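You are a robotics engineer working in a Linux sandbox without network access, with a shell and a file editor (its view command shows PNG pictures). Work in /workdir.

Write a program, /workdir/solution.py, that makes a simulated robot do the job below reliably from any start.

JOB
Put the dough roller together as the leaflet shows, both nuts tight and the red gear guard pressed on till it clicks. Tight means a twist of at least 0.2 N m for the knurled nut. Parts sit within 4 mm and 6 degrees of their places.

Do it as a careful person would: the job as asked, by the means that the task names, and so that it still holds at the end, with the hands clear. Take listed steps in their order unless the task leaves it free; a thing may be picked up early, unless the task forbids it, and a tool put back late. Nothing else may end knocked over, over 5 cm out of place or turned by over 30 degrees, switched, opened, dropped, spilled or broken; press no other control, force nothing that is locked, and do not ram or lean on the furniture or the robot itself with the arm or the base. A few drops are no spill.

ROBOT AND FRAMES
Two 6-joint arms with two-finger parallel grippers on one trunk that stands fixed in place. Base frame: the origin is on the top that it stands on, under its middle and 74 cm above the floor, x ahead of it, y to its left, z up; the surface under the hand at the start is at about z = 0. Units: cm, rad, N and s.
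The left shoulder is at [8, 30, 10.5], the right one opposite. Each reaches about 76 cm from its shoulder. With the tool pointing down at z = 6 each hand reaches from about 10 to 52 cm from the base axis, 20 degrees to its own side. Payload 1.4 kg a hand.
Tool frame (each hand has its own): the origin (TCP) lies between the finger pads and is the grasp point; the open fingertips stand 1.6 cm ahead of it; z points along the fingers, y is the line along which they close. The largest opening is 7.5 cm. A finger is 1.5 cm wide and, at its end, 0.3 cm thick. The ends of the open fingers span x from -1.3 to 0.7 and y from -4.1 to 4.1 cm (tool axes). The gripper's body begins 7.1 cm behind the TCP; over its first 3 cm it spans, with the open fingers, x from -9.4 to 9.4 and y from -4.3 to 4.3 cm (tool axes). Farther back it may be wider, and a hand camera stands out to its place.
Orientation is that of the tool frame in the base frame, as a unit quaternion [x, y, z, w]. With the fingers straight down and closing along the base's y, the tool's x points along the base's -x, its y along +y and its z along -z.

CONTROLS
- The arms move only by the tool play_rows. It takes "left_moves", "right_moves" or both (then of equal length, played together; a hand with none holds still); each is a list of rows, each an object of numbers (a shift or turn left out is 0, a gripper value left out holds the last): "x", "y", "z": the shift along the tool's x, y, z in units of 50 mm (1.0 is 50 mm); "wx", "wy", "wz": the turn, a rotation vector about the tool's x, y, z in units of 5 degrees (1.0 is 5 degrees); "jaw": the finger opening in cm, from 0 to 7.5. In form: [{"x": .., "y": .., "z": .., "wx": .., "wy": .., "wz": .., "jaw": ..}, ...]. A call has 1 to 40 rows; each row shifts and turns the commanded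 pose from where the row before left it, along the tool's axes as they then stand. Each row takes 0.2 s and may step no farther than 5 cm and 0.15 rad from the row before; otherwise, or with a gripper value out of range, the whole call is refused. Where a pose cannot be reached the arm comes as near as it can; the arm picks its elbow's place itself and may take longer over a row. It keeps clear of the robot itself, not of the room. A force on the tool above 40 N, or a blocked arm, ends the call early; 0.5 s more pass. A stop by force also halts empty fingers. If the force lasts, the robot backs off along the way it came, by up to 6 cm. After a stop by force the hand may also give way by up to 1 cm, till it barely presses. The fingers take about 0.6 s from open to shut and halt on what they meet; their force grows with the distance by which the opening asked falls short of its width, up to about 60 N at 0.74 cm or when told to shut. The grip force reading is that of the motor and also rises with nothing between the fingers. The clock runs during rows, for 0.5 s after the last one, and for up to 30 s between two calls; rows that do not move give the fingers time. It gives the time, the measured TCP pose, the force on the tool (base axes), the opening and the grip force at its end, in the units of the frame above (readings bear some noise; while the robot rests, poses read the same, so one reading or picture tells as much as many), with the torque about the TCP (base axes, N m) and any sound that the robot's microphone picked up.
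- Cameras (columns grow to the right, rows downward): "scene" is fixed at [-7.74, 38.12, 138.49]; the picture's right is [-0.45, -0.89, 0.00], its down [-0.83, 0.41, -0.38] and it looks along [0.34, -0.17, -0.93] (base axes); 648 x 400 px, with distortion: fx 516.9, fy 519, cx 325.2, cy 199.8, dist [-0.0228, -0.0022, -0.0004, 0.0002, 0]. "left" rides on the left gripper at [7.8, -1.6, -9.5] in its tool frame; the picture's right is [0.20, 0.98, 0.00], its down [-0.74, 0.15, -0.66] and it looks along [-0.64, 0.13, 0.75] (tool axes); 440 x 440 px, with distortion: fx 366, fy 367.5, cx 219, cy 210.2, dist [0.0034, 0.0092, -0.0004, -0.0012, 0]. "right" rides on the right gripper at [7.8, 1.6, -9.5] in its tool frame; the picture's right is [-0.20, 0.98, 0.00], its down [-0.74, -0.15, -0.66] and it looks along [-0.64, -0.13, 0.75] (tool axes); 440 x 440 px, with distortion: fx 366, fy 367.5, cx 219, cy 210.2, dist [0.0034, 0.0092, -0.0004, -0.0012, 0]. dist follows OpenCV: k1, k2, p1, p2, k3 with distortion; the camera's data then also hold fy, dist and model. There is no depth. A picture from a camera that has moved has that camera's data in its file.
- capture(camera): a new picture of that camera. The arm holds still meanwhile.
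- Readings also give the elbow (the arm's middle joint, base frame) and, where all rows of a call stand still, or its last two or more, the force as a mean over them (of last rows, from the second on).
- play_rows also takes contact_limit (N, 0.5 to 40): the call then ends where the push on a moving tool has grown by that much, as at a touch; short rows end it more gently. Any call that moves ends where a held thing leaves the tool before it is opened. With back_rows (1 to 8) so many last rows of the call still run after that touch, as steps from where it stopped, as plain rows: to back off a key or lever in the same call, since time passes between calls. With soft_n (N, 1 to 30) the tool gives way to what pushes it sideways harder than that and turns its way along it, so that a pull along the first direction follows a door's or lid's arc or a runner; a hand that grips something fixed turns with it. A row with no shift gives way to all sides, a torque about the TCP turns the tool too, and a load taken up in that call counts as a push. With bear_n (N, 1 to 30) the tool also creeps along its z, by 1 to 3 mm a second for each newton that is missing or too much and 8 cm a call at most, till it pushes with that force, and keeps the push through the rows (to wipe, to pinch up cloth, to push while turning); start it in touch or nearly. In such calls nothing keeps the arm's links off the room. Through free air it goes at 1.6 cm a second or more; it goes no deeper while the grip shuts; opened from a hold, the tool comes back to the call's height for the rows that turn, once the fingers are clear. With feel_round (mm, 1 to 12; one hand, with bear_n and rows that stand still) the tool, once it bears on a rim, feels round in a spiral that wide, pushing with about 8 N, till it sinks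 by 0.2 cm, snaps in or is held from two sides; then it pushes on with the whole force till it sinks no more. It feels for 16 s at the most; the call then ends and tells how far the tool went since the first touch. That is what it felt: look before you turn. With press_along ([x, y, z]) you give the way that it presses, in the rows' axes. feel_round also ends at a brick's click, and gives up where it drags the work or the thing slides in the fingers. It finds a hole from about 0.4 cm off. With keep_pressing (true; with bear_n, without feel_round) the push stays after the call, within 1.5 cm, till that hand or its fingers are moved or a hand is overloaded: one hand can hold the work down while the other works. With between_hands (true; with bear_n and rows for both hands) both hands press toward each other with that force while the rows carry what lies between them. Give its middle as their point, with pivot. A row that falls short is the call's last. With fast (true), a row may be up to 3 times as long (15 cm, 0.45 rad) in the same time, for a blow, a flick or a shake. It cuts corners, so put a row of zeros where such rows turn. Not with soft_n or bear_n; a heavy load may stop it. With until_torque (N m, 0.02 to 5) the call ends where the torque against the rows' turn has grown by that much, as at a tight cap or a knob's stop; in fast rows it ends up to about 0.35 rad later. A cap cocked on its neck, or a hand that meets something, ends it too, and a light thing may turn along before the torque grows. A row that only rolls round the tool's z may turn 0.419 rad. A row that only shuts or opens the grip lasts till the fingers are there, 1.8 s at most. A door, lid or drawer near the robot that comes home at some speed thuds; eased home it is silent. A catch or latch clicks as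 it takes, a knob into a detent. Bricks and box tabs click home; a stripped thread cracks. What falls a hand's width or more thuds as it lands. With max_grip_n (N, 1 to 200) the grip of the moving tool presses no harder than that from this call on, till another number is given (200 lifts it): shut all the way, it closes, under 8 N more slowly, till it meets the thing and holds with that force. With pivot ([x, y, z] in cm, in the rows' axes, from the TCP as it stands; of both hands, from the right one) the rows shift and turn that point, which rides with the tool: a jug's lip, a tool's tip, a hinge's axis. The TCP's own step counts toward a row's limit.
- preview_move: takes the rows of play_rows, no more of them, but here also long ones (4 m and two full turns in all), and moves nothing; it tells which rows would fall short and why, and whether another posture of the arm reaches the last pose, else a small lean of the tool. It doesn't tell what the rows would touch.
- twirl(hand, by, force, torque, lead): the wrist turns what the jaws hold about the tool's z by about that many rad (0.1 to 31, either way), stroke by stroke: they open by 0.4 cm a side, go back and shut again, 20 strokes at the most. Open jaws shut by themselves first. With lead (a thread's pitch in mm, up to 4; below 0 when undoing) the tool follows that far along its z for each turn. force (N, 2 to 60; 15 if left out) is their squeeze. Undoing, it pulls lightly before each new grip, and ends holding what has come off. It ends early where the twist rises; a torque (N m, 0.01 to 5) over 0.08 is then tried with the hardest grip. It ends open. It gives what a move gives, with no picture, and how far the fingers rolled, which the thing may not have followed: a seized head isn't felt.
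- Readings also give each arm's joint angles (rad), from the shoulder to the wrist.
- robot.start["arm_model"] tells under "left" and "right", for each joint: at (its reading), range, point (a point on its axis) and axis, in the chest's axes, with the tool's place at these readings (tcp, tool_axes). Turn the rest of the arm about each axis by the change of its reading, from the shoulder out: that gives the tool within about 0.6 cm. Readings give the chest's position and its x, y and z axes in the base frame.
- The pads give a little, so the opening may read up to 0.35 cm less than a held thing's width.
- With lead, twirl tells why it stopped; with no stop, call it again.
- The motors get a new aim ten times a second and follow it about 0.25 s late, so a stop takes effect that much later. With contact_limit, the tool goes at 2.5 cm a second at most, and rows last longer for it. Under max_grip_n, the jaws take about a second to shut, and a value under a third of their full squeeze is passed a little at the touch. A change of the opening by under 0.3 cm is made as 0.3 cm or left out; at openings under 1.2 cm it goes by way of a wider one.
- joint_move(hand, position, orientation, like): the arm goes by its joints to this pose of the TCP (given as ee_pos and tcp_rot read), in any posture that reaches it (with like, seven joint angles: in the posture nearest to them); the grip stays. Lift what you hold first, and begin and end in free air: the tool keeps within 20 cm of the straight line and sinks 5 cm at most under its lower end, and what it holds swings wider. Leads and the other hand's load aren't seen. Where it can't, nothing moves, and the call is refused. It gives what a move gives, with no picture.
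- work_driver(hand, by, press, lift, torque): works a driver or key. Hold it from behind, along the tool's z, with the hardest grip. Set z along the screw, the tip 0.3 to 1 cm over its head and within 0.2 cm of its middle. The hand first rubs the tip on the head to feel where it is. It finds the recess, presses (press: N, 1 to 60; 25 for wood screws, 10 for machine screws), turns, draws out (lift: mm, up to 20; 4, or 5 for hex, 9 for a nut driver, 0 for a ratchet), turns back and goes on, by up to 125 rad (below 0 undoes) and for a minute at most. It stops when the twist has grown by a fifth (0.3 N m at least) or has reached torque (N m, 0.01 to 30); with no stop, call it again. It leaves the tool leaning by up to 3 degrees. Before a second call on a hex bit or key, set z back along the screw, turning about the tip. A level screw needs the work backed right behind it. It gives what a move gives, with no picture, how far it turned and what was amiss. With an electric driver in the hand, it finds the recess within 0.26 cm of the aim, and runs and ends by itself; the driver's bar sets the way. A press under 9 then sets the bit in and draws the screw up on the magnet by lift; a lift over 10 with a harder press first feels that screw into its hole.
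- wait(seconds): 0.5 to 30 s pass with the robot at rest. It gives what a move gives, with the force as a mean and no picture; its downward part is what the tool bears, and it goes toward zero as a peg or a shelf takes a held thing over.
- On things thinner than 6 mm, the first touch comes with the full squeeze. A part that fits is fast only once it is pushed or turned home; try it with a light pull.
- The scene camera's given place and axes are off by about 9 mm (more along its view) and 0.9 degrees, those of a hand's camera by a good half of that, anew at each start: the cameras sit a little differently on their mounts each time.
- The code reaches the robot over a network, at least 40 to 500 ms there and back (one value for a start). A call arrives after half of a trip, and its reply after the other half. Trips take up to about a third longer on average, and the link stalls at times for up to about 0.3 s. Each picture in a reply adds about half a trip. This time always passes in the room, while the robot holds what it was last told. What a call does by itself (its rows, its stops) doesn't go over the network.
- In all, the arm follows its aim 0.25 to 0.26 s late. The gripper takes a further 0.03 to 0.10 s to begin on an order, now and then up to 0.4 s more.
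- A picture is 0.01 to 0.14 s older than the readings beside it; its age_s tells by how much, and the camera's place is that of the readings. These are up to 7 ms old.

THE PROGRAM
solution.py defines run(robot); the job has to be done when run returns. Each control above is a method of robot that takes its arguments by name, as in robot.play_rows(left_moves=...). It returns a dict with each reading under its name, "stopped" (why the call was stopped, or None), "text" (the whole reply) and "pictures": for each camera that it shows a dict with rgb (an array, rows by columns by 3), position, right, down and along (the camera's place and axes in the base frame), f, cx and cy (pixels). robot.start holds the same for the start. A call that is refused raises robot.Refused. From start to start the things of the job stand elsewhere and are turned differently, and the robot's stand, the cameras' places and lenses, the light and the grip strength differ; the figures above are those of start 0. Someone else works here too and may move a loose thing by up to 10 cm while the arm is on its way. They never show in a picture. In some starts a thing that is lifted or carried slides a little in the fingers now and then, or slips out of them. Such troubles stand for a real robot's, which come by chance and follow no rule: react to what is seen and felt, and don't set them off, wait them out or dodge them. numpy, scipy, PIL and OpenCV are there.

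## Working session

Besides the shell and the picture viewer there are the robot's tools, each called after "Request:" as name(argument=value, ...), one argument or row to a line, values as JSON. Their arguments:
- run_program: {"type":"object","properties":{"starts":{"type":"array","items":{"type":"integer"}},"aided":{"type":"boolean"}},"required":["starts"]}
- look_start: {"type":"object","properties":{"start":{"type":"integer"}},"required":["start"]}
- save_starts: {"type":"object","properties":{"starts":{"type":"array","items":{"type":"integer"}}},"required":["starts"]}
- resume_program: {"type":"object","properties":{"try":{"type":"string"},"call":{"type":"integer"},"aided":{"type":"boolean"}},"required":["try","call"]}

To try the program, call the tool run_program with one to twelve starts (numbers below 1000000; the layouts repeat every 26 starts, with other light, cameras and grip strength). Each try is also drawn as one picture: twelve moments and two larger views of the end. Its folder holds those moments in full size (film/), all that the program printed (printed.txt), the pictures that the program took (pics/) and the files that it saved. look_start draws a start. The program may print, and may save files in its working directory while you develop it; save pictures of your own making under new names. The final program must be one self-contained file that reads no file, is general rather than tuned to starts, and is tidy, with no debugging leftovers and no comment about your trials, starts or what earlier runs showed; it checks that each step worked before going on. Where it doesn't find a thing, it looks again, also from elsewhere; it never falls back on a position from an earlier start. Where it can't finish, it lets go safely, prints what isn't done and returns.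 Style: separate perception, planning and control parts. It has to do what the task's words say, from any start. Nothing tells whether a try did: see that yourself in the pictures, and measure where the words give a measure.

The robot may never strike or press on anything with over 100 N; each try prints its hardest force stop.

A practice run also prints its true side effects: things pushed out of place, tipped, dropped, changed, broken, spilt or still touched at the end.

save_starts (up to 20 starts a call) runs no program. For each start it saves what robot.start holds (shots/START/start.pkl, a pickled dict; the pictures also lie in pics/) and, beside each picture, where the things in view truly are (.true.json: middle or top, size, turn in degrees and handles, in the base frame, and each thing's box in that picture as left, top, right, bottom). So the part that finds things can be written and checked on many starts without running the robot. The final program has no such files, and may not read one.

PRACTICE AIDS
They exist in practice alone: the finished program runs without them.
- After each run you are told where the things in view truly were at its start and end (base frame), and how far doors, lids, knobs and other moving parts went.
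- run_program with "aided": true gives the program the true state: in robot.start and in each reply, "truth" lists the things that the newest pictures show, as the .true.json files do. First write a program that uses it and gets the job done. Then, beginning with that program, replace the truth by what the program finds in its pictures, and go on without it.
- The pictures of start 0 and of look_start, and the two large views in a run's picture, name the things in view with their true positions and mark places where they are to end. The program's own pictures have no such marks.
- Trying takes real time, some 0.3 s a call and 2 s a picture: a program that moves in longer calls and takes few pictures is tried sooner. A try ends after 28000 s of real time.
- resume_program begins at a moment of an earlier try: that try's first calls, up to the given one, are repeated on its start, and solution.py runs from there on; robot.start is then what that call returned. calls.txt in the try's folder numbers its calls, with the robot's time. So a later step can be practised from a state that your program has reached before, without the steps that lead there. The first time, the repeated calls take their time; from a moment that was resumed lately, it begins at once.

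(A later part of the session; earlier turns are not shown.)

```bash
cd /workdir && cat src/d_edges.py src/e_calibration.py src/f_world.py src/g_sight.py
```

```text
# ======================================================================================
# Perception: pictures, and fitting a shape's edges to them
# ======================================================================================

class Picture:
    """A camera's picture. `veil` marks the pixels in which the robot itself is in the way."""

    def __init__(self, shot):
        self.focal = np.array([shot['f'], shot.get('fy', shot['f'])])
        self.centre = np.array([shot['cx'], shot['cy']])
        self.lens = np.array(shot.get('dist', np.zeros(5)), float)
        self.pose = pose(shot['position'], orthonormal(np.c_[shot['right'], shot['down'], shot['along']]))
        self.rgb = np.asarray(shot['rgb'])
        self.size = np.array(self.rgb.shape[1::-1])
        self.smooth = cv2.GaussianBlur(self.rgb.astype(np.float32), (0, 0), 0.8)
        self.slope_x = cv2.Scharr(self.smooth, -1, 1, 0) / 32
        self.slope_y = cv2.Scharr(self.smooth, -1, 0, 1) / 32
        self.grain = 1.5 + 0.03 * self.smooth.mean(-1)
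        self.veil = np.zeros(self.rgb.shape[:2], np.uint8)

    def local(self, T):
        return inv(self.pose) @ T

    def pixels(self, points):
        """Where points, given in the camera's axes, show."""
        depth = np.maximum(points[..., 2], 0.5)
        x, y = np.clip(points[..., 0] / depth, -2, 2), np.clip(points[..., 1] / depth, -2, 2)
        k1, k2, p1, p2, k3 = self.lens
        r = x * x + y * y
        gain = 1 + r * (k1 + r * (k2 + r * k3))
        return np.stack([x * gain + 2 * p1 * x * y + p2 * (r + 2 * x * x),
                         y * gain + p1 * (r + 2 * y * y) + 2 * p2 * x * y], -1) * self.focal + self.centre

    def rays(self, pixels):
        matrix = np.array([[self.focal[0], 0, self.centre[0]], [0, self.focal[1], self.centre[1]], [0, 0, 1]])
        flat = cv2.undistortPoints(np.array(pixels, float).reshape(-1, 1, 2), matrix, self.lens).reshape(-1, 2)
        return np.c_[flat, np.ones(len(flat))]

    def project(self, points):
        return self.pixels(apply(inv(self.pose), points))

    def on_plane(self, pixels, height=0.0):
        rays = self.rays(pixels) @ self.pose[:3, :3].T
        return self.pose[:3, 3] + rays * (height - self.pose[2, 3]) / np.minimum(rays[:, 2:], -0.02)

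    def shows(self, pixels, border=3):
        inside = ((pixels >= border) & (pixels <= self.size - 1 - border)).all(-1)
        column, row = np.moveaxis(np.clip(np.round(pixels), 0, self.size - 1).astype(int), -1, 0)
        return inside & (self.veil[row, column] == 0)

    def silhouette(self, solids, T, grow=0):
        """The pixels that solids at the pose T (in the camera's axes) cover."""
        mask = np.zeros_like(self.veil)
        for solid in solids:
            corners = apply(T, solid.corners)
            if corners[:, 2].max() > 1:
                hull = cv2.convexHull(np.round(self.pixels(corners) * 16).astype(np.int32))
                cv2.fillConvexPoly(mask, hull, 1, shift=4)
        return cv2.dilate(mask, disc(grow)) if grow else mask

    def edge_maps(self):
        """For eight directions, how near each pixel is to an edge across that direction."""
        maps = []
        for a in np.arange(8) * np.pi / 8:
            across = np.linalg.norm(self.slope_x * np.cos(a) + self.slope_y * np.sin(a), axis=-1)
            along = np.linalg.norm(self.slope_y * np.cos(a) - self.slope_x * np.sin(a), axis=-1)
            edge = saturated(np.maximum(0, across - 1.5 * along) / self.grain) * (self.veil == 0)
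            maps.append(cv2.GaussianBlur(edge.astype(np.float32), (0, 0), 2.0))
        return maps


def disc(radius):
    return cv2.getStructuringElement(cv2.MORPH_ELLIPSE, (2 * radius + 1, 2 * radius + 1))


def saturated(strength):
    return strength ** 2 / (1 + strength ** 2)


def sampled(image, pixels):
    return cv2.remap(image, pixels[..., 0].astype(np.float32), pixels[..., 1].astype(np.float32),
                     cv2.INTER_LINEAR, borderMode=cv2.BORDER_REPLICATE)


def firmness(*spreads):
    """The information matrix of a pose that is known to these spreads along and about its own axes."""
    return np.diag(1 / np.array(spreads, float) ** 2)


def carried(information, D):
    """The information about a pose T, as information about the pose T @ D."""
    R, (x, y, z) = D[:3, :3], D[:3, 3]
    A = np.block([[R, np.array([[0, -z, y], [z, 0, -x], [-y, x, 0]]) @ R], [np.zeros((3, 3)), R]])
    return A.T @ information @ A


@dataclass
class Fit:
    pose: np.ndarray
    support: float = 0.0
    count: int = 0
    information: np.ndarray = field(default_factory=lambda: np.zeros((6, 6)))


class EdgeFitter:
    """Finds the pose of a shape, in the camera's axes, at which its edges lie on those of a picture."""

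    def __init__(self, picture, shape, screens=(), keep=None):
        self.picture, self.shape, self.screens, self.keep = picture, shape, screens, keep

    def in_view(self, T):
        index = self.shape.seen_from(inv(T)[:3, 3])
        points = apply(T, self.shape.points[index])
        index = index[(points[:, 2] > 2) & self.picture.shows(self.picture.pixels(points))]
        for screen, place in self.screens:
            local = inv(place)
            index = index[~screen.hides(local[:3, 3], apply(local @ T, self.shape.points[index]), 0.1)]
        return self.keep(self, T, index) if self.keep else index

    def layout(self, T, index):
        """The pixels of the edge points, and the directions across their edges."""
        points = apply(T, self.shape.points[index])
        pixels = self.picture.pixels(points)
        along = unit(self.picture.pixels(points + 0.01 * self.shape.tangents[index] @ T[:3, :3].T) - pixels)
        return pixels, along[:, ::-1] * [-1, 1]

    def offsets(self, pixels, across, blur):
        """For each edge point, how far off the picture's edge lies, and how sure that is."""
        picture, reach = self.picture, max(2.5, 2.5 * blur)
        steps = np.arange(-reach, reach + 0.01, 0.5 if blur < 3 else 1.0)
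        probes = pixels[:, None] + steps[None, :, None] * across[:, None]
        gx, gy = sampled(picture.slope_x, probes), sampled(picture.slope_y, probes)
        nx, ny = across[:, None, :1], across[:, None, 1:]
        slope, skew = np.linalg.norm(gx * nx + gy * ny, axis=-1), np.linalg.norm(gy * nx - gx * ny, axis=-1)
        point, k = np.nonzero((slope[:, 1:-1] > slope[:, :-2]) & (slope[:, 1:-1] >= slope[:, 2:]))
        before, peak, after = slope[point, k], slope[point, k + 1], slope[point, k + 2]
        at = steps[k + 1] + (steps[1] - steps[0]) * (before - after) / np.minimum(2 * (before - 2 * peak + after), -1e-6)
        found = pixels[point] + at[:, None] * across[point]
        weight = saturated(np.maximum(0, peak - 2 * skew[point, k + 1]) / sampled(picture.grain, probes)[point, k + 1])
        weight *= np.exp(-0.5 * (at / blur) ** 2) * picture.shows(found)
        if blur <= 2 and len(point):
            rival = cKDTree(pixels).query(found)[1]
            nearest = np.abs(((found - pixels[rival]) * across[rival]).sum(1))
            weight *= np.exp(-2 * np.maximum(0, np.abs(at) - nearest) ** 2)
        total = np.bincount(point, weight, len(pixels))
        return np.bincount(point, weight * at, len(pixels)) / (total + 1e-9), total / (total + 0.15)

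    def jacobian(self, T, index, across):
        points = apply(T, self.shape.points[index])
        scaled = across * self.picture.focal / points[:, 2:]
        shift = np.c_[scaled, -(scaled * points[:, :2]).sum(1) / points[:, 2]] @ T[:3, :3]
        return np.c_[shift, np.cross(self.shape.points[index], shift)]

    def slide(self, T, reach):
        """T, turned about the camera so that the edges as a whole shift to their best place within reach."""
        index = self.in_view(T)
        if len(index) < 10:
            return T
        pixels, across = self.layout(T, index)
        bins = np.round(np.arctan2(across[:, 1], across[:, 0]) / np.pi * 8).astype(int) % 8
        score = np.zeros((2 * reach + 1, 2 * reach + 1), np.float32)
        padded = [np.pad(edges, reach) for edges in self.picture.edge_maps]
        for (column, row), k in zip(np.round(pixels).astype(int), bins):
            score += padded[k][row:row + 2 * reach + 1, column:column + 2 * reach + 1]
        shift = np.array(np.unravel_index(score.argmax(), score.shape)[::-1]) - reach
        before, after = unit(self.picture.rays([pixels.mean(0), pixels.mean(0) + shift]))
        return pose(R=rot_of(np.cross(before, after))) @ T

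    def refine(self, T, expected, trust, blurs=(5, 3, 2, 1.4, 1, 0.8)):
        """Goes from T to the best fit, held toward the expected pose by the information matrix `trust`."""
        fit = Fit(T)
        for blur in blurs:
            index = self.in_view(T)
            if len(index) < 10:
                return Fit(T)
            for _ in range(3):
                pixels, across = self.layout(T, index)
                offset, sure = self.offsets(pixels, across, blur)
                J = self.jacobian(T, index, across)
                weighted = J * (sure / blur ** 2 / 4)[:, None]
                information = weighted.T @ J
                T = nudged(T, np.linalg.solve(information + trust, weighted.T @ offset + trust @ step_to(T, expected)))
            fit = Fit(T, sure.mean(), len(index), information)
        return fit


def finger_outline(fitter, T, index):
    """Of the fingers' edge points, those on the outline of their front part."""
    pixels, across = fitter.layout(T, index)
    eye, free = inv(T)[:3, 3], np.zeros(len(index), bool)
    for s in (-1, 1):
        free |= fitter.shape.cast(eye, fitter.picture.rays(pixels + s * across) @ T[:3, :3])[1] < 0
    return index[free & (pixels[:, 1] < 345) & (fitter.shape.points[index, 2] > -4.6)]


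MOUNT_TRUST = firmness(0.3, 0.3, 0.6, 0.006, 0.006, 0.006)


def finger_fit(picture, given, opening):
    """The tool's pose in the axes of its own camera, from the fingers in a picture."""
    fitter = EdgeFitter(picture, fingers(round(opening, 2)), keep=finger_outline)
    weak = carried(MOUNT_TRUST, inv(given)) / 4
    return fitter.refine(fitter.slide(inv(given), 22), inv(given), weak, (8, 5, 3, 2, 1.4, 1, 0.8))


def find_mount(given, fits):
    """The camera's true pose on the tool, from its given pose and several finger fits."""
    total, pull = MOUNT_TRUST.copy(), np.zeros(6)
    for fit in fits:
        if fit.support > 0.6:
            information = carried(fit.information, inv(fit.pose))
            total += information
            pull += (information + MOUNT_TRUST / 4) @ step_to(given, inv(fit.pose))
    return nudged(given, np.linalg.solve(total, pull))


# ======================================================================================
# Perception: where the hands truly are
# ======================================================================================

class Calibration:
    """Learns each arm's joint offsets and the shift of its foot from its camera's views of the frame."""

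    SPREAD = np.r_[np.array([0.6, 0.7, 0.5, 2.0, 1.3, 2.6]) * DEG, 0.45, 0.3, 0.12]
    TOOL_SAG = pose((-0.12, 0.0, -0.15))
    PIVOT = pose((0, 0, 8))
    SLOP = np.diag(np.r_[[0.06] * 3, [0.1 * DEG] * 3] ** 2)

    def __init__(self):
        self.errors = {side: np.zeros(9) for side in SIDES}
        self.frames, self.views = [], []

    def true_tool(self, side, q, errors=None):
        errors = self.errors[side] if errors is None else errors
        return pose(errors[6:]) @ tool_at(side, q + errors[:6]) @ self.TOOL_SAG

    def posture(self, side, T):
        """The joint readings at which the tool truly has this pose (or these poses)."""
        errors = self.errors[side]
        return posture_for(side, pose(-errors[6:]) @ T @ inv(self.TOOL_SAG)) - errors[:6]

    def count(self, side):
        return sum(view[0] == side for view in self.views)

    @property
    def frame(self):
        return flat_pose(*self.frames[-1])

    def frame_is_near(self, T):
        """Starts a new record of the frame's place, as after it has been moved."""
        self.frames.append(np.array([T[0, 3], T[1, 3], yaw_of(T)]))

    def add(self, side, q, seen, information):
        """Takes in the frame's pose in the tool's axes, as seen at the joint readings q."""
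        spread = np.linalg.inv(carried(information, self.PIVOT) + np.eye(6)) + self.SLOP
        weight = np.linalg.cholesky(np.linalg.inv(spread)).T
        self.views.append((side, q, seen @ self.PIVOT, weight, len(self.frames) - 1))
        own = [view for view in self.views if view[0] == side]
        if len(own) > 40:
            self.views = [view for view in self.views if view is not own[10]]
        self.solve()

    def solve(self):
        sides, postures, seen, weights, record = (np.array(column) for column in zip(*self.views))
        start = np.array(self.frames)

        def misfit(x):
            tools = np.zeros_like(seen)
            for side, errors in zip(SIDES, x[:18].reshape(2, 9) * self.SPREAD):
                tools[sides == side] = self.true_tool(side, postures[sides == side], errors)
            frames = np.array([inv(flat_pose(*frame) @ self.PIVOT) for frame in start + x[18:].reshape(-1, 3)])
            D = frames[record] @ tools @ seen
            steps = np.c_[D[:, :3, 3], Rotation.from_matrix(D[:, :3, :3]).as_rotvec()]
            return np.r_[np.einsum('nij,nj->ni', weights, steps).ravel(), x[:18], 0.1 * x[18:]]

        x = np.r_[np.concatenate([self.errors[side] / self.SPREAD for side in SIDES]), np.zeros(start.size)]
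        for loss in ('linear', 'soft_l1'):
            x = least_squares(misfit, x, loss=loss, f_scale=2.5, max_nfev=10).x
        self.errors = dict(zip(SIDES, x[:18].reshape(2, 9) * self.SPREAD))
        self.frames = list(start + x[18:].reshape(-1, 3))


@dataclass(eq=False)
class Hold:
    """A thing between the fingers, and its pose in the tool's axes."""
    thing: Thing
    pose: np.ndarray
    width: float


class World:
    """What is known about the robot and the things around it. `seated` tells which thing each step has put on the frame,
    and `slack` how far those that are not yet fast stand above their seats."""

    def __init__(self):
        self.calibration = Calibration()
        self.things, self.frame, self.seated, self.slack = [], None, {}, {}
        self.postures, self.openings, self.holds = {}, {}, dict.fromkeys(SIDES)

    def tool(self, side):
        return self.calibration.true_tool(side, self.postures[side])

    def loose(self, kind):
        return [thing for thing in self.things if thing.kind is kind and thing not in self.seated.values()]

    def refresh(self):
        """Lets the frame follow the calibration, the seated parts the frame and the held ones their hands."""
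        if self.calibration.frames:
            self.frame.pose = self.calibration.frame
        for step, thing in self.seated.items():
            thing.pose = shifted(self.frame.pose @ step.seat, UP * self.slack.get(step, 0))
        for side, hold in self.holds.items():
            if hold:
                hold.thing.pose = self.tool(side) @ hold.pose


class Setback(Exception):
    """Something did not work out; the job takes stock and tries again."""


# ======================================================================================
# Perception: measuring things with the hands' cameras
# ======================================================================================

class Sight:
    """Takes pictures and brings the world up to date with them."""

    def __init__(self, robot, world, arms):
        self.robot, self.world, self.arms = robot, world, arms
        self.given, self.mounts, self.finger_shots = {}, {}, {side: [] for side in SIDES}
        for side in SIDES:
            picture = Picture(robot.start['pictures'][side])
            self.given[side] = inv(arms.read[side]) @ picture.pose
            self.learn_mount(side, picture)

    def learn_mount(self, side, picture):
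        self.finger_shots[side].append(finger_fit(picture, self.given[side], self.world.openings[side]))
        self.mounts[side] = find_mount(self.given[side], self.finger_shots[side])

    def look(self, side):
        picture = Picture(self.robot.capture(camera=side)['pictures'][side])
        self.arms.note(side, picture.pose @ inv(self.given[side]))
        if not self.world.holds[side] and len(self.finger_shots[side]) < 8 and self.world.openings[side] > 3:
            self.learn_mount(side, picture)
        picture.side = side
        picture.pose = self.world.tool(side) @ self.mounts[side]
        picture.veil = picture.silhouette(fingers(round(self.world.openings[side], 1)).solids, inv(self.mounts[side]), 3)
        picture.veil[385:] = 1
        return picture

    def fitter(self, picture, thing):
        """An edge fitter for a thing, which leaves out what other things hide of it."""
        eye, reach = picture.pose[:3, 3], thing.kind.shape.radius
        way, screens = thing.middle - eye, []
        for other in self.world.things:
            along = np.clip((other.middle - eye) @ way / (way @ way), 0, 1)
            if other is not thing and other.exact and np.linalg.norm(eye + along * way - other.middle) < reach + other.kind.shape.radius:
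                screens.append((other.kind.shape, picture.local(other.pose)))
        return EdgeFitter(picture, thing.kind.shape, screens)

    def frame_in(self, picture):
        """Measures the frame and learns from it where the hand is. Returns its pose as this picture has it, or None."""
        world, side = self.world, picture.side
        fitter, T = self.fitter(picture, world.frame), picture.local(world.frame.pose)
        for loose in (False, True)[world.calibration.count(side) < 3:]:
            if loose:
                fit = fitter.refine(fitter.slide(T, 70), T, firmness(2, 2, 2, 0.1, 0.1, 0.1), (8, 6, 4, 3, 2, 1.4, 1, 0.8))
            else:
                fit = fitter.refine(T, T, firmness(0.4, 0.4, 0.4, 0.02, 0.02, 0.02))
            if fit.support > 0.42 and fit.count > 150:
                break
        else:
            return None
        if not world.calibration.frames:
            world.calibration.frame_is_near(picture.pose @ fit.pose)
        world.calibration.add(side, world.postures[side], self.mounts[side] @ fit.pose, fit.information)
        world.frame.exact = True
        world.refresh()
        picture.pose = world.tool(side) @ self.mounts[side]
        return picture.pose @ fit.pose

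    def held_in(self, picture):
        """Measures how the held part sits between the fingers. Returns how well its edges were found."""
        hold, mount = self.world.holds[picture.side], self.mounts[picture.side]
        fitter, T = self.fitter(picture, hold.thing), inv(mount) @ hold.pose
        trust = carried(firmness(0.4, 0.05, 0.3, 0.01, 0.1, 0.01), hold.pose)
        fit = max((fitter.refine(start, T, trust, blurs) for start, blurs in
                   ((T, (3, 2, 1.4, 1, 0.8)), (fitter.slide(T, 30), (6, 4, 3, 2, 1.4, 1, 0.8)))), key=lambda fit: fit.support)
        if fit.support > 0.35:
            hold.pose = hold.thing.kind.twin_nearest(mount @ fit.pose, hold.pose)
            self.world.refresh()
        return fit.support

    def thing_in(self, picture, thing, reach=0):
        """Measures a loose thing near where it is thought to be. Returns how well its edges were found."""
        fitter, T = self.fitter(picture, thing), picture.local(thing.pose)
        trust = carried(firmness(1.5, 1.5, 0.4, 0.02, 0.02, 0.2), pose(R=thing.pose[:3, :3]))
        fit = fitter.refine(fitter.slide(T, reach) if reach else T, T, trust, (6, 4, 3, 2, 1.4, 1, 0.8))
        if fit.support > 0.4:
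            thing.pose, thing.exact = thing.kind.twin_nearest(picture.pose @ fit.pose, thing.pose), True
        return fit.support
```

```bash
cd /workdir && cat src/h_space.py src/i_grips.py
```

```text
# ======================================================================================
# Planning: free space and paths
# ======================================================================================

def beam(start, end, half_width):
    """A box around the line between two points."""
    along = unit(np.array(end, float) - start)
    u = unit(np.cross(along, [0.01, 0.02, 1.0]))
    square = half_width * (circle((0, 0), 1.08, 8) @ [u, np.cross(along, u)])
    return Solid(start + square - along * half_width * 0.7, end + square + along * half_width * 0.7, 'arm')


def hand_solids(side, opening):
    """The gripper with its camera, in the tool's axes."""
    y = -1.6 * SIDES[side]
    wide = max(4.3, opening / 2 + 2.7)
    return fingers(round(opening, 1)).solids + [
        box((-9.4, 0.7), (-4.3, 4.3), (-10.1, -6.3), 'hand'), rod((-4.4, 0), 3.4, 2, -20, -10.1, 'hand', sides=8),
        box((6.2, 9.4), (y - 1.6, y + 1.6), (-11.8, -8.2), 'hand'), beam(np.array([-2, 0, -13.5]), np.array([7, y, -11.2]), 1.0)
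    ] + [box((-9.2, 0.7), (s * opening / 2, s * wide), (-7.1, -5.5), 'hand') for s in BOTH]


def arm_solids(side, q, opening):
    T, joints = chain(side, q)
    links = [beam(a, b, width) for a, b, width in zip(joints, joints[1:], (4.2, 4.6, 3.6))]
    return links + [solid.moved(T) for solid in hand_solids(side, opening)]


def foot_solids(side):
    x, y, _ = shoulder(side)
    return [box((x - 4, x + 4), (y - 10.2, y + 10.2), (0, 2), 'arm'), rod((x, y), 5.0, 2, 0, 14, 'arm', sides=12)]


MAST = [rod((0, 0), 5.5, 2, 0, 4, 'arm', sides=12), rod((0, 0), 3.5, 2, 0, 95, 'arm', sides=8)]


def skin(solids, spacing):
    """Points spread over the outside of solids."""
    points = []
    for solid in solids:
        low, high = solid.low, solid.high
        ahead_low, ahead_high = np.roll(low, -1, 0), np.roll(high, -1, 0)
        patches = list(zip(low, ahead_low, high, ahead_high))
        for end in (low, high):
            patches += [(a, b, end.mean(0), end.mean(0)) for a, b in zip(end, np.roll(end, -1, 0))]
        for a, b, c, d in patches:
            u, v = (np.linspace(0, 1, int(np.linalg.norm(e) / spacing * 2) + 2) for e in (b - a, c - a))
            u, v = u[:, None, None], v[None, :, None]
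            points.append(((a + u * (b - a)) * (1 - v) + (c + u * (d - c)) * v).reshape(-1, 3))
    points = np.vstack(points)
    points = points[np.min([solid.depth(points) for solid in solids], 0) > -0.05]
    outermost = np.argsort(-np.linalg.norm(points - points.mean(0), axis=1), kind='stable')
    first = np.unique(np.floor(points[outermost] / spacing), axis=0, return_index=True)[1]
    return np.vstack([points[outermost[first]]] + [solid.corners for solid in solids if not solid.smooth])


@functools.lru_cache(200)
def hand_skin(side, opening, spacing):
    return skin(hand_solids(side, opening), spacing)


@functools.lru_cache(2)
def hand_outline(side):
    """The outermost corners of the hand behind its fingers."""
    corners = np.vstack([solid.corners for solid in hand_solids(side, 4.0)])
    corners = corners[corners[:, 2] < -2]
    return corners[ConvexHull(corners).vertices]


@functools.lru_cache(50)
def part_skin(kind, spacing):
    return skin(kind.shape.solids, spacing)


class Space:
    """Obstacles, as groups of solids, and how far points stay from them."""

    FAR = 3.0

    def __init__(self, groups):
        self.groups = []
        for solids in groups:
            bounds = np.array([[solid.corners.min(0), solid.corners.max(0)] for solid in solids]) + [[-self.FAR], [self.FAR]]
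            self.groups.append((bounds[:, 0].min(0), bounds[:, 1].max(0), list(zip(solids, bounds))))

    def gaps(self, points):
        """For each cloud of points (the last axis but one), its least distance from an obstacle."""
        flat = points.reshape(-1, 3)
        gap, low, high = np.full(len(flat), self.FAR), flat.min(0), flat.max(0)
        for group_low, group_high, members in self.groups:
            if (group_low < high).all() and (group_high > low).all():
                near = np.flatnonzero(((flat > group_low) & (flat < group_high)).all(1))
                some = flat[near]
                for solid, (solid_low, solid_high) in members if len(near) else ():
                    inside = ((some > solid_low) & (some < solid_high)).all(1)
                    gap[near[inside]] = np.minimum(gap[near[inside]], solid.depth(some[inside]))
        return gap.reshape(points.shape[:-1]).min(-1)


def placed(points, poses):
    """A cloud of points at each of several poses."""
    poses = np.asarray(poses)
    return points @ np.swapaxes(poses[..., :3, :3], -1, -2) + poses[..., None, :3, 3]


SPHERE = unit(np.array([v for v in itertools.product((-1, 0, 1), repeat=3) if np.abs(v).sum() in (1, 3)], float))


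class Surroundings:
    """How far one arm, with what it holds, stays from the table, the things and the rest of the robot."""

    def __init__(self, world, side, without=(), alone=False):
        self.world, self.side, self.hold = world, side, world.holds[side]
        things = [thing for thing in world.things if thing not in without and not (self.hold and thing is self.hold.thing)]
        arms = [] if alone else [arm_solids(other_side(side), world.postures[other_side(side)], FULL_OPENING)]
        self.space = Space([[solid.moved(thing.pose) for solid in thing.kind.bulk] for thing in things]
                           + arms + [MAST, *map(foot_solids, SIDES)])

    def gaps(self, postures, opening, spacing=0.9, loaded=True, floor=0.0):
        points = hand_skin(self.side, round(opening, 1), spacing)
        if self.hold and loaded:
            points = np.vstack([points, apply(self.hold.pose, part_skin(self.hold.thing.kind, spacing))])
        hand = placed(points, self.world.calibration.true_tool(self.side, postures))
        joints = chain(self.side, postures)[1]
        shares = np.array([0.7, 1, 1.2, 1.4, 1.6, 1.8, 2, 2.5, 3])
        link = np.minimum(shares.astype(int), 2)
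        axis = joints[:, link] + (shares - link)[:, None] * (joints[:, link + 1] - joints[:, link])
        arm = (axis[:, :, None] + 4.0 * SPHERE).reshape(len(postures), -1, 3)
        upper, offset = unit(joints[:, 1:2] - joints[:, :1]), hand[:, ::4] - joints[:, :1]
        offset -= np.clip((offset * upper).sum(-1, keepdims=True), 0, UPPER_ARM) * upper
        return np.min([self.space.gaps(hand), self.space.gaps(arm), hand[..., 2].min(-1) - floor,
                       np.linalg.norm(offset, axis=-1).min(-1) - 5.0], 0)


def eased(world, side, T, about=None, leeway_wanted=0.04):
    """The posture for the tool pose T, leant outward about a point by as little as lets the arm reach it."""
    about = T[:3, 3] if about is None else about
    axis = unit(np.cross(about - shoulder(side), UP))
    poses = np.array([pose(about, rot_of(axis * a * DEG)) @ shifted(T, -about) for a in range(0, 62, 2)])
    postures = world.calibration.posture(side, poses)
    within = np.flatnonzero(leeway(postures) > leeway_wanted)
    return postures[within[0]] if len(within) else None


LEVERS = np.array([45.0, 45.0, 35.0, 24.0, 18.0, 11.0])


def travel_between(a, b):
    """About how far the hand's parts move between two postures."""
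    return np.linalg.norm((a - b) * LEVERS, axis=-1)


def find_path(world, side, goal, opening):
    """Postures that lead to the goal along straight lines in joint space, well clear of everything."""
    around, start, random = Surroundings(world, side), world.postures[side], np.random.default_rng(0)
    ends = np.array([start, goal])
    end_gaps, end_tools = around.gaps(ends, opening), world.calibration.true_tool(side, ends)
    raised = [eased(world, side, shifted(T, UP * height)) for T in end_tools for height in (2, 4, 7, 11, 16)]
    anchors = np.array([start, goal] + [q for q in raised if q is not None])

    def clear(postures, margin, growth):
        gone = travel_between(postures[:, None], ends).clip(0.5) - 0.5
        return around.gaps(postures, opening) >= np.minimum(margin, (end_gaps - 0.15 + growth * gone).min(1))

    for count, margin, growth in ((40, 2.2, 0.2), (120, 1.5, 0.08), (250, 0.8, 0.02)):
        a, b = anchors[random.integers(len(anchors), size=(2, count))]
        nodes = a + random.random((count, 1)) * (b - a) + random.normal(size=(count, 6)) * [0.2, 0.25, 0.25, 0.25, 0.15, 0.25]
        nodes = np.vstack([anchors[2:], nodes.clip(JOINT_RANGE[:, 0] + 0.05, JOINT_RANGE[:, 1] - 0.05)])
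        nodes = np.vstack([ends, nodes[clear(nodes, margin, growth) & (tool_at(side, nodes)[:, 2, 2] < -0.2)]])
        lengths, checked = travel_between(nodes[:, None], nodes) + 2.0, set()
        while len(checked) < 2 * count:
            before = dijkstra(lengths, indices=1, return_predecessors=True)[1]
            route = [0]
            while route[-1] > 1 or len(route) == 1:
                route.append(before[route[-1]])
            if route[-1] < 0:
                break
            for i, j in zip(route, route[1:]):
                if frozenset((i, j)) not in checked:
                    checked.add(frozenset((i, j)))
                    if not clear(np.linspace(nodes[i], nodes[j], int(lengths[i, j] / 1.6) + 3), margin, growth).all():
                        lengths[i, j] = lengths[j, i] = np.inf
                        break
            else:
                return nodes[route[1:]]
    raise Setback('no free path for the %s arm' % side)


def parking(world, side, outward):
    """A folded posture, turned by about the given angle toward the arm's own side, that is clear of everything."""
    angles = outward * SIDES[side] + np.array([0, -10, 10, -20, 20, -35, -50, -70, -90]) * DEG * SIDES[side]
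    postures = posture_for(side, np.array([pose(shoulder(side) + [22 * np.cos(a), 22 * np.sin(a), 13.5], pointing(a, 25 * DEG))
                                           for a in angles]))
    return postures[Surroundings(world, side, alone=True).gaps(postures, FULL_OPENING).argmax()]


def viewpoints(world, side, mount, target, ranges, count, opening=FULL_OPENING):
    """Postures, clear of everything, from which the hand's camera has a point well in view; the nearest first."""
    random, tries = np.random.default_rng(len(world.calibration.views)), 600
    bearing = np.arctan2(*(target - shoulder(side))[1::-1])
    R = (turns(2, bearing + random.uniform(-0.6, 0.6, tries)) @ DOWN @ turns(1, -random.uniform(-0.15, 0.9, tries))
         @ turns(2, random.uniform(-1.9, 1.9, tries)))
    tools = np.tile(np.eye(4), (tries, 1, 1))
    seen = apply(mount, random.uniform(*ranges, (tries, 1)) * unit(np.array([0, -0.22, 1])))
    tools[:, :3, :3], tools[:, :3, 3] = R, target - np.einsum('nij,nj->ni', R, seen)
    postures = world.calibration.posture(side, tools)
    postures = postures[(leeway(postures) > 0.06) & ((R @ mount[:3, 2])[:, 2] < -0.55)]
    postures = postures[np.argsort(travel_between(postures, world.postures[side]))][:count * 30]
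    if len(postures):
        postures = postures[Surroundings(world, side).gaps(postures, opening) >= Space.FAR - 0.1]
    return postures


# ======================================================================================
# Planning: grips, and stops on the table where no single grip will do
# ======================================================================================

APPROACH = 3.2
TIGHT_GAP, EASY_GAP = 0.8, 1.8


def backed_off(T, distance=APPROACH):
    """The tool drawn back upward, along the faces of the fingers."""
    return shifted(T, distance * unit(UP - T[2, 1] * T[:3, 1]))


def opened(width, gap):
    return min(FULL_OPENING, width + gap)


@dataclass(eq=False)
class Hop:
    """One carry of a part: its pose before and after, in the grip's sense, and whether that is its seat."""
    side: str
    grip: Grip
    start: np.ndarray
    goal: np.ndarray
    final: bool


class GripPlanner:
    """Finds the cheapest chain of grips that brings a thing to a step's seat."""

    HOP_COST = 2.5

    def __init__(self, world, thing, step, shunned=()):
        self.world, self.thing, self.step, self.kind = world, thing, step, thing.kind
        self.holder = next((side for side, hold in world.holds.items() if hold and hold.thing is thing), None)
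        self.grips = [(side, grip) for side in SIDES for grip in self.kind.grips]
        if self.holder:
            hold = world.holds[self.holder]
            self.grips.append((self.holder, Grip(inv(hold.pose), hold.width, 0.0)))
        self.dislike = np.array([grip.cost + 1.5 * shunned.count((side, grip)) for side, grip in self.grips])
        self.around = {side: Surroundings(world, side, [thing], alone=True) for side in SIDES}
        self.twins = np.array(self.kind.twins)
        self.places = [thing.pose, world.frame.pose @ step.seat]
        self.costs = np.array([self.reach_costs(np.array(self.places[:1]), [APPROACH * UP])[0],
                               self.reach_costs(np.array(self.places[1:]), self.seat_way())[0]])
        self.checked = set()

    def seat_way(self):
        return [self.world.frame.pose[:3, :3] @ shift for shift in self.step.way]

    def reach_costs(self, places, way):
        """For each place, grip and twin, how awkward it is for the arm; infinite where it cannot be done."""
        grips = np.array([grip.pose for _, grip in self.grips])
        tools = places[:, None, None] @ (self.twins[None] @ grips[:, None])
        costs = np.full(tools.shape[:3], np.inf)
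        for side in SIDES:
            mine = np.array([name == side for name, _ in self.grips])
            T = tools[:, mine]
            room = np.min([leeway(self.world.calibration.posture(side, pose(shift) @ T)) for shift in [0 * UP] + way], 0)
            lowest = (T[..., 2, :3] @ hand_outline(side).T).min(-1) + T[..., 2, 3]
            out = np.linalg.norm(T[..., :2, 3] - shoulder(side)[:2], axis=-1)
            cost = 4 * np.maximum(0, 0.2 - room) + 2 * T[..., 2, 1] ** 2 + (np.maximum(0, np.abs(out - 30) - 10) / 20) ** 2
            costs[:, mine] = np.where((room > 0.045) & (lowest > 0.3), cost, np.inf)
        return costs

    def is_clear(self, place, index, twin):
        """Whether the hand has room to take or leave the part at a place."""
        side, grip = self.grips[index]
        part = self.places[place] @ self.twins[twin]
        T = part @ grip.pose
        tools = [T, backed_off(T, APPROACH / 2), backed_off(T)]
        if place == 1:
            tools = [T] + [shifted(T, share * shift) for shift in self.seat_way() for share in (0.5, 1)]
        postures = self.world.calibration.posture(side, np.array(tools))
        if leeway(postures).min() < 0.02:
            return False
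        gaps = self.around[side].gaps(postures, opened(grip.width, TIGHT_GAP), 0.35, loaded=False, floor=-0.2)
        return gaps.min() > (0.08 if place == 1 else 0.15)

    def add_stops(self, count):
        """Adds free places on the table at which the part can be put down and gripped anew."""
        random, shape = np.random.default_rng(len(self.places)), self.kind.shape
        stops = np.array([flat_pose(*spot, random.uniform(-np.pi, np.pi)) @ self.kind.rests[random.integers(len(self.kind.rests))]
                          for spot in self.world.table[random.integers(len(self.world.table), size=6 * count)]])
        stops = stops[self.around['left'].space.gaps(placed(part_skin(self.kind, 1.5), stops)) >= 2.5][:count]
        way = np.linalg.norm(stops[:, :2, 3] - self.places[1][:2, 3], axis=1) / 100
        self.places += list(stops)
        self.costs = np.vstack([self.costs, self.reach_costs(stops, [APPROACH * UP]) + way[:, None, None]])

    def cheapest(self):
        """The cheapest chain, as its cost and its (grip, from place, to place) hops, whether clear or not."""
        costs = self.costs.min(2)
        onward = [costs[1] + self.dislike]
        for _ in range(3):
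            from_stop = (costs[2:] + onward[-1]).min(1) + self.HOP_COST
            onward.append(np.minimum(onward[-1], (costs[2:] + from_stop[:, None]).min(0, initial=np.inf) + self.dislike))
        total = costs[0] + onward[-1]
        if self.holder:
            total = np.r_[np.full(len(total) - 1, np.inf), onward[-1][-1]]
        index, place, hops = total.argmin(), 0, []
        for level in (3, 2, 1, 0):
            if level == 0 or onward[level][index] >= onward[0][index]:
                return total.min(), hops + [(index, place, 1)]
            then = costs[2:] + onward[level - 1]
            stop = 2 + (costs[2:, index] + then.min(1)).argmin()
            hops.append((index, place, stop))
            index, place = then[stop - 2].argmin(), stop

    def cheapest_clear(self):
        while True:
            total, hops = self.cheapest()
            if not np.isfinite(total):
                return total, hops
            uses = [(place, index, self.costs[place, index].argmin()) for index, *places in hops for place in places]
            for use in uses[1 if self.holder else 0:]:
                if use not in self.checked and not self.is_clear(*use):
                    self.costs[use] = np.inf
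                    break
                self.checked.add(use)
            else:
                return total, hops

    def plan(self):
        """The cost of the whole chain, and its first hop."""
        total, hops = self.cheapest_clear()
        for count, good_enough in ((150, self.HOP_COST + 0.5), (400, np.inf)):
            if total >= good_enough:
                self.add_stops(count)
                total, hops = self.cheapest_clear()
        if not np.isfinite(total):
            return total, None
        index, *places = hops[0]
        start, goal = (self.places[place] @ self.twins[self.costs[place, index].argmin()] for place in places)
        return total, Hop(*self.grips[index], start, goal, places[1] == 1)


def circling(world, side, nut, T, place):
    """The tool's poses round a nut's axis, clockwise from T, and at which of them the arm can be."""
    tools = np.array([pose(place, rot_z(a)) @ shifted(T, -place) for a in np.arange(60) * -6 * DEG])
    postures = world.calibration.posture(side, tools)
    fine = leeway(postures) > 0.05
    if fine.any():
        fine[fine] = Surroundings(world, side, [nut], alone=True).gaps(postures[fine], opened(NUT_WIDTH, TIGHT_GAP), 0.5, loaded=False) > 0.15
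    return tools, fine


def longest_stroke(world, side, nut):
    """The tool's poses, counted from the nut's place, for the longest clockwise stroke that a grip allows."""
    best, best_score, place = [], -np.inf, nut.pose[:3, 3]
    for grip in NUT.grips:
        tools, fine = circling(world, side, nut, pose(place) @ grip.pose, place)
        for first in np.flatnonzero(fine & ~np.roll(fine, 1)):
            count = np.roll(fine, -first).argmin()
            if count - 2 * grip.cost > best_score:
                best, best_score = pose(-place) @ np.roll(tools, -first, 0)[:count], count - 2 * grip.cost
    return best
```

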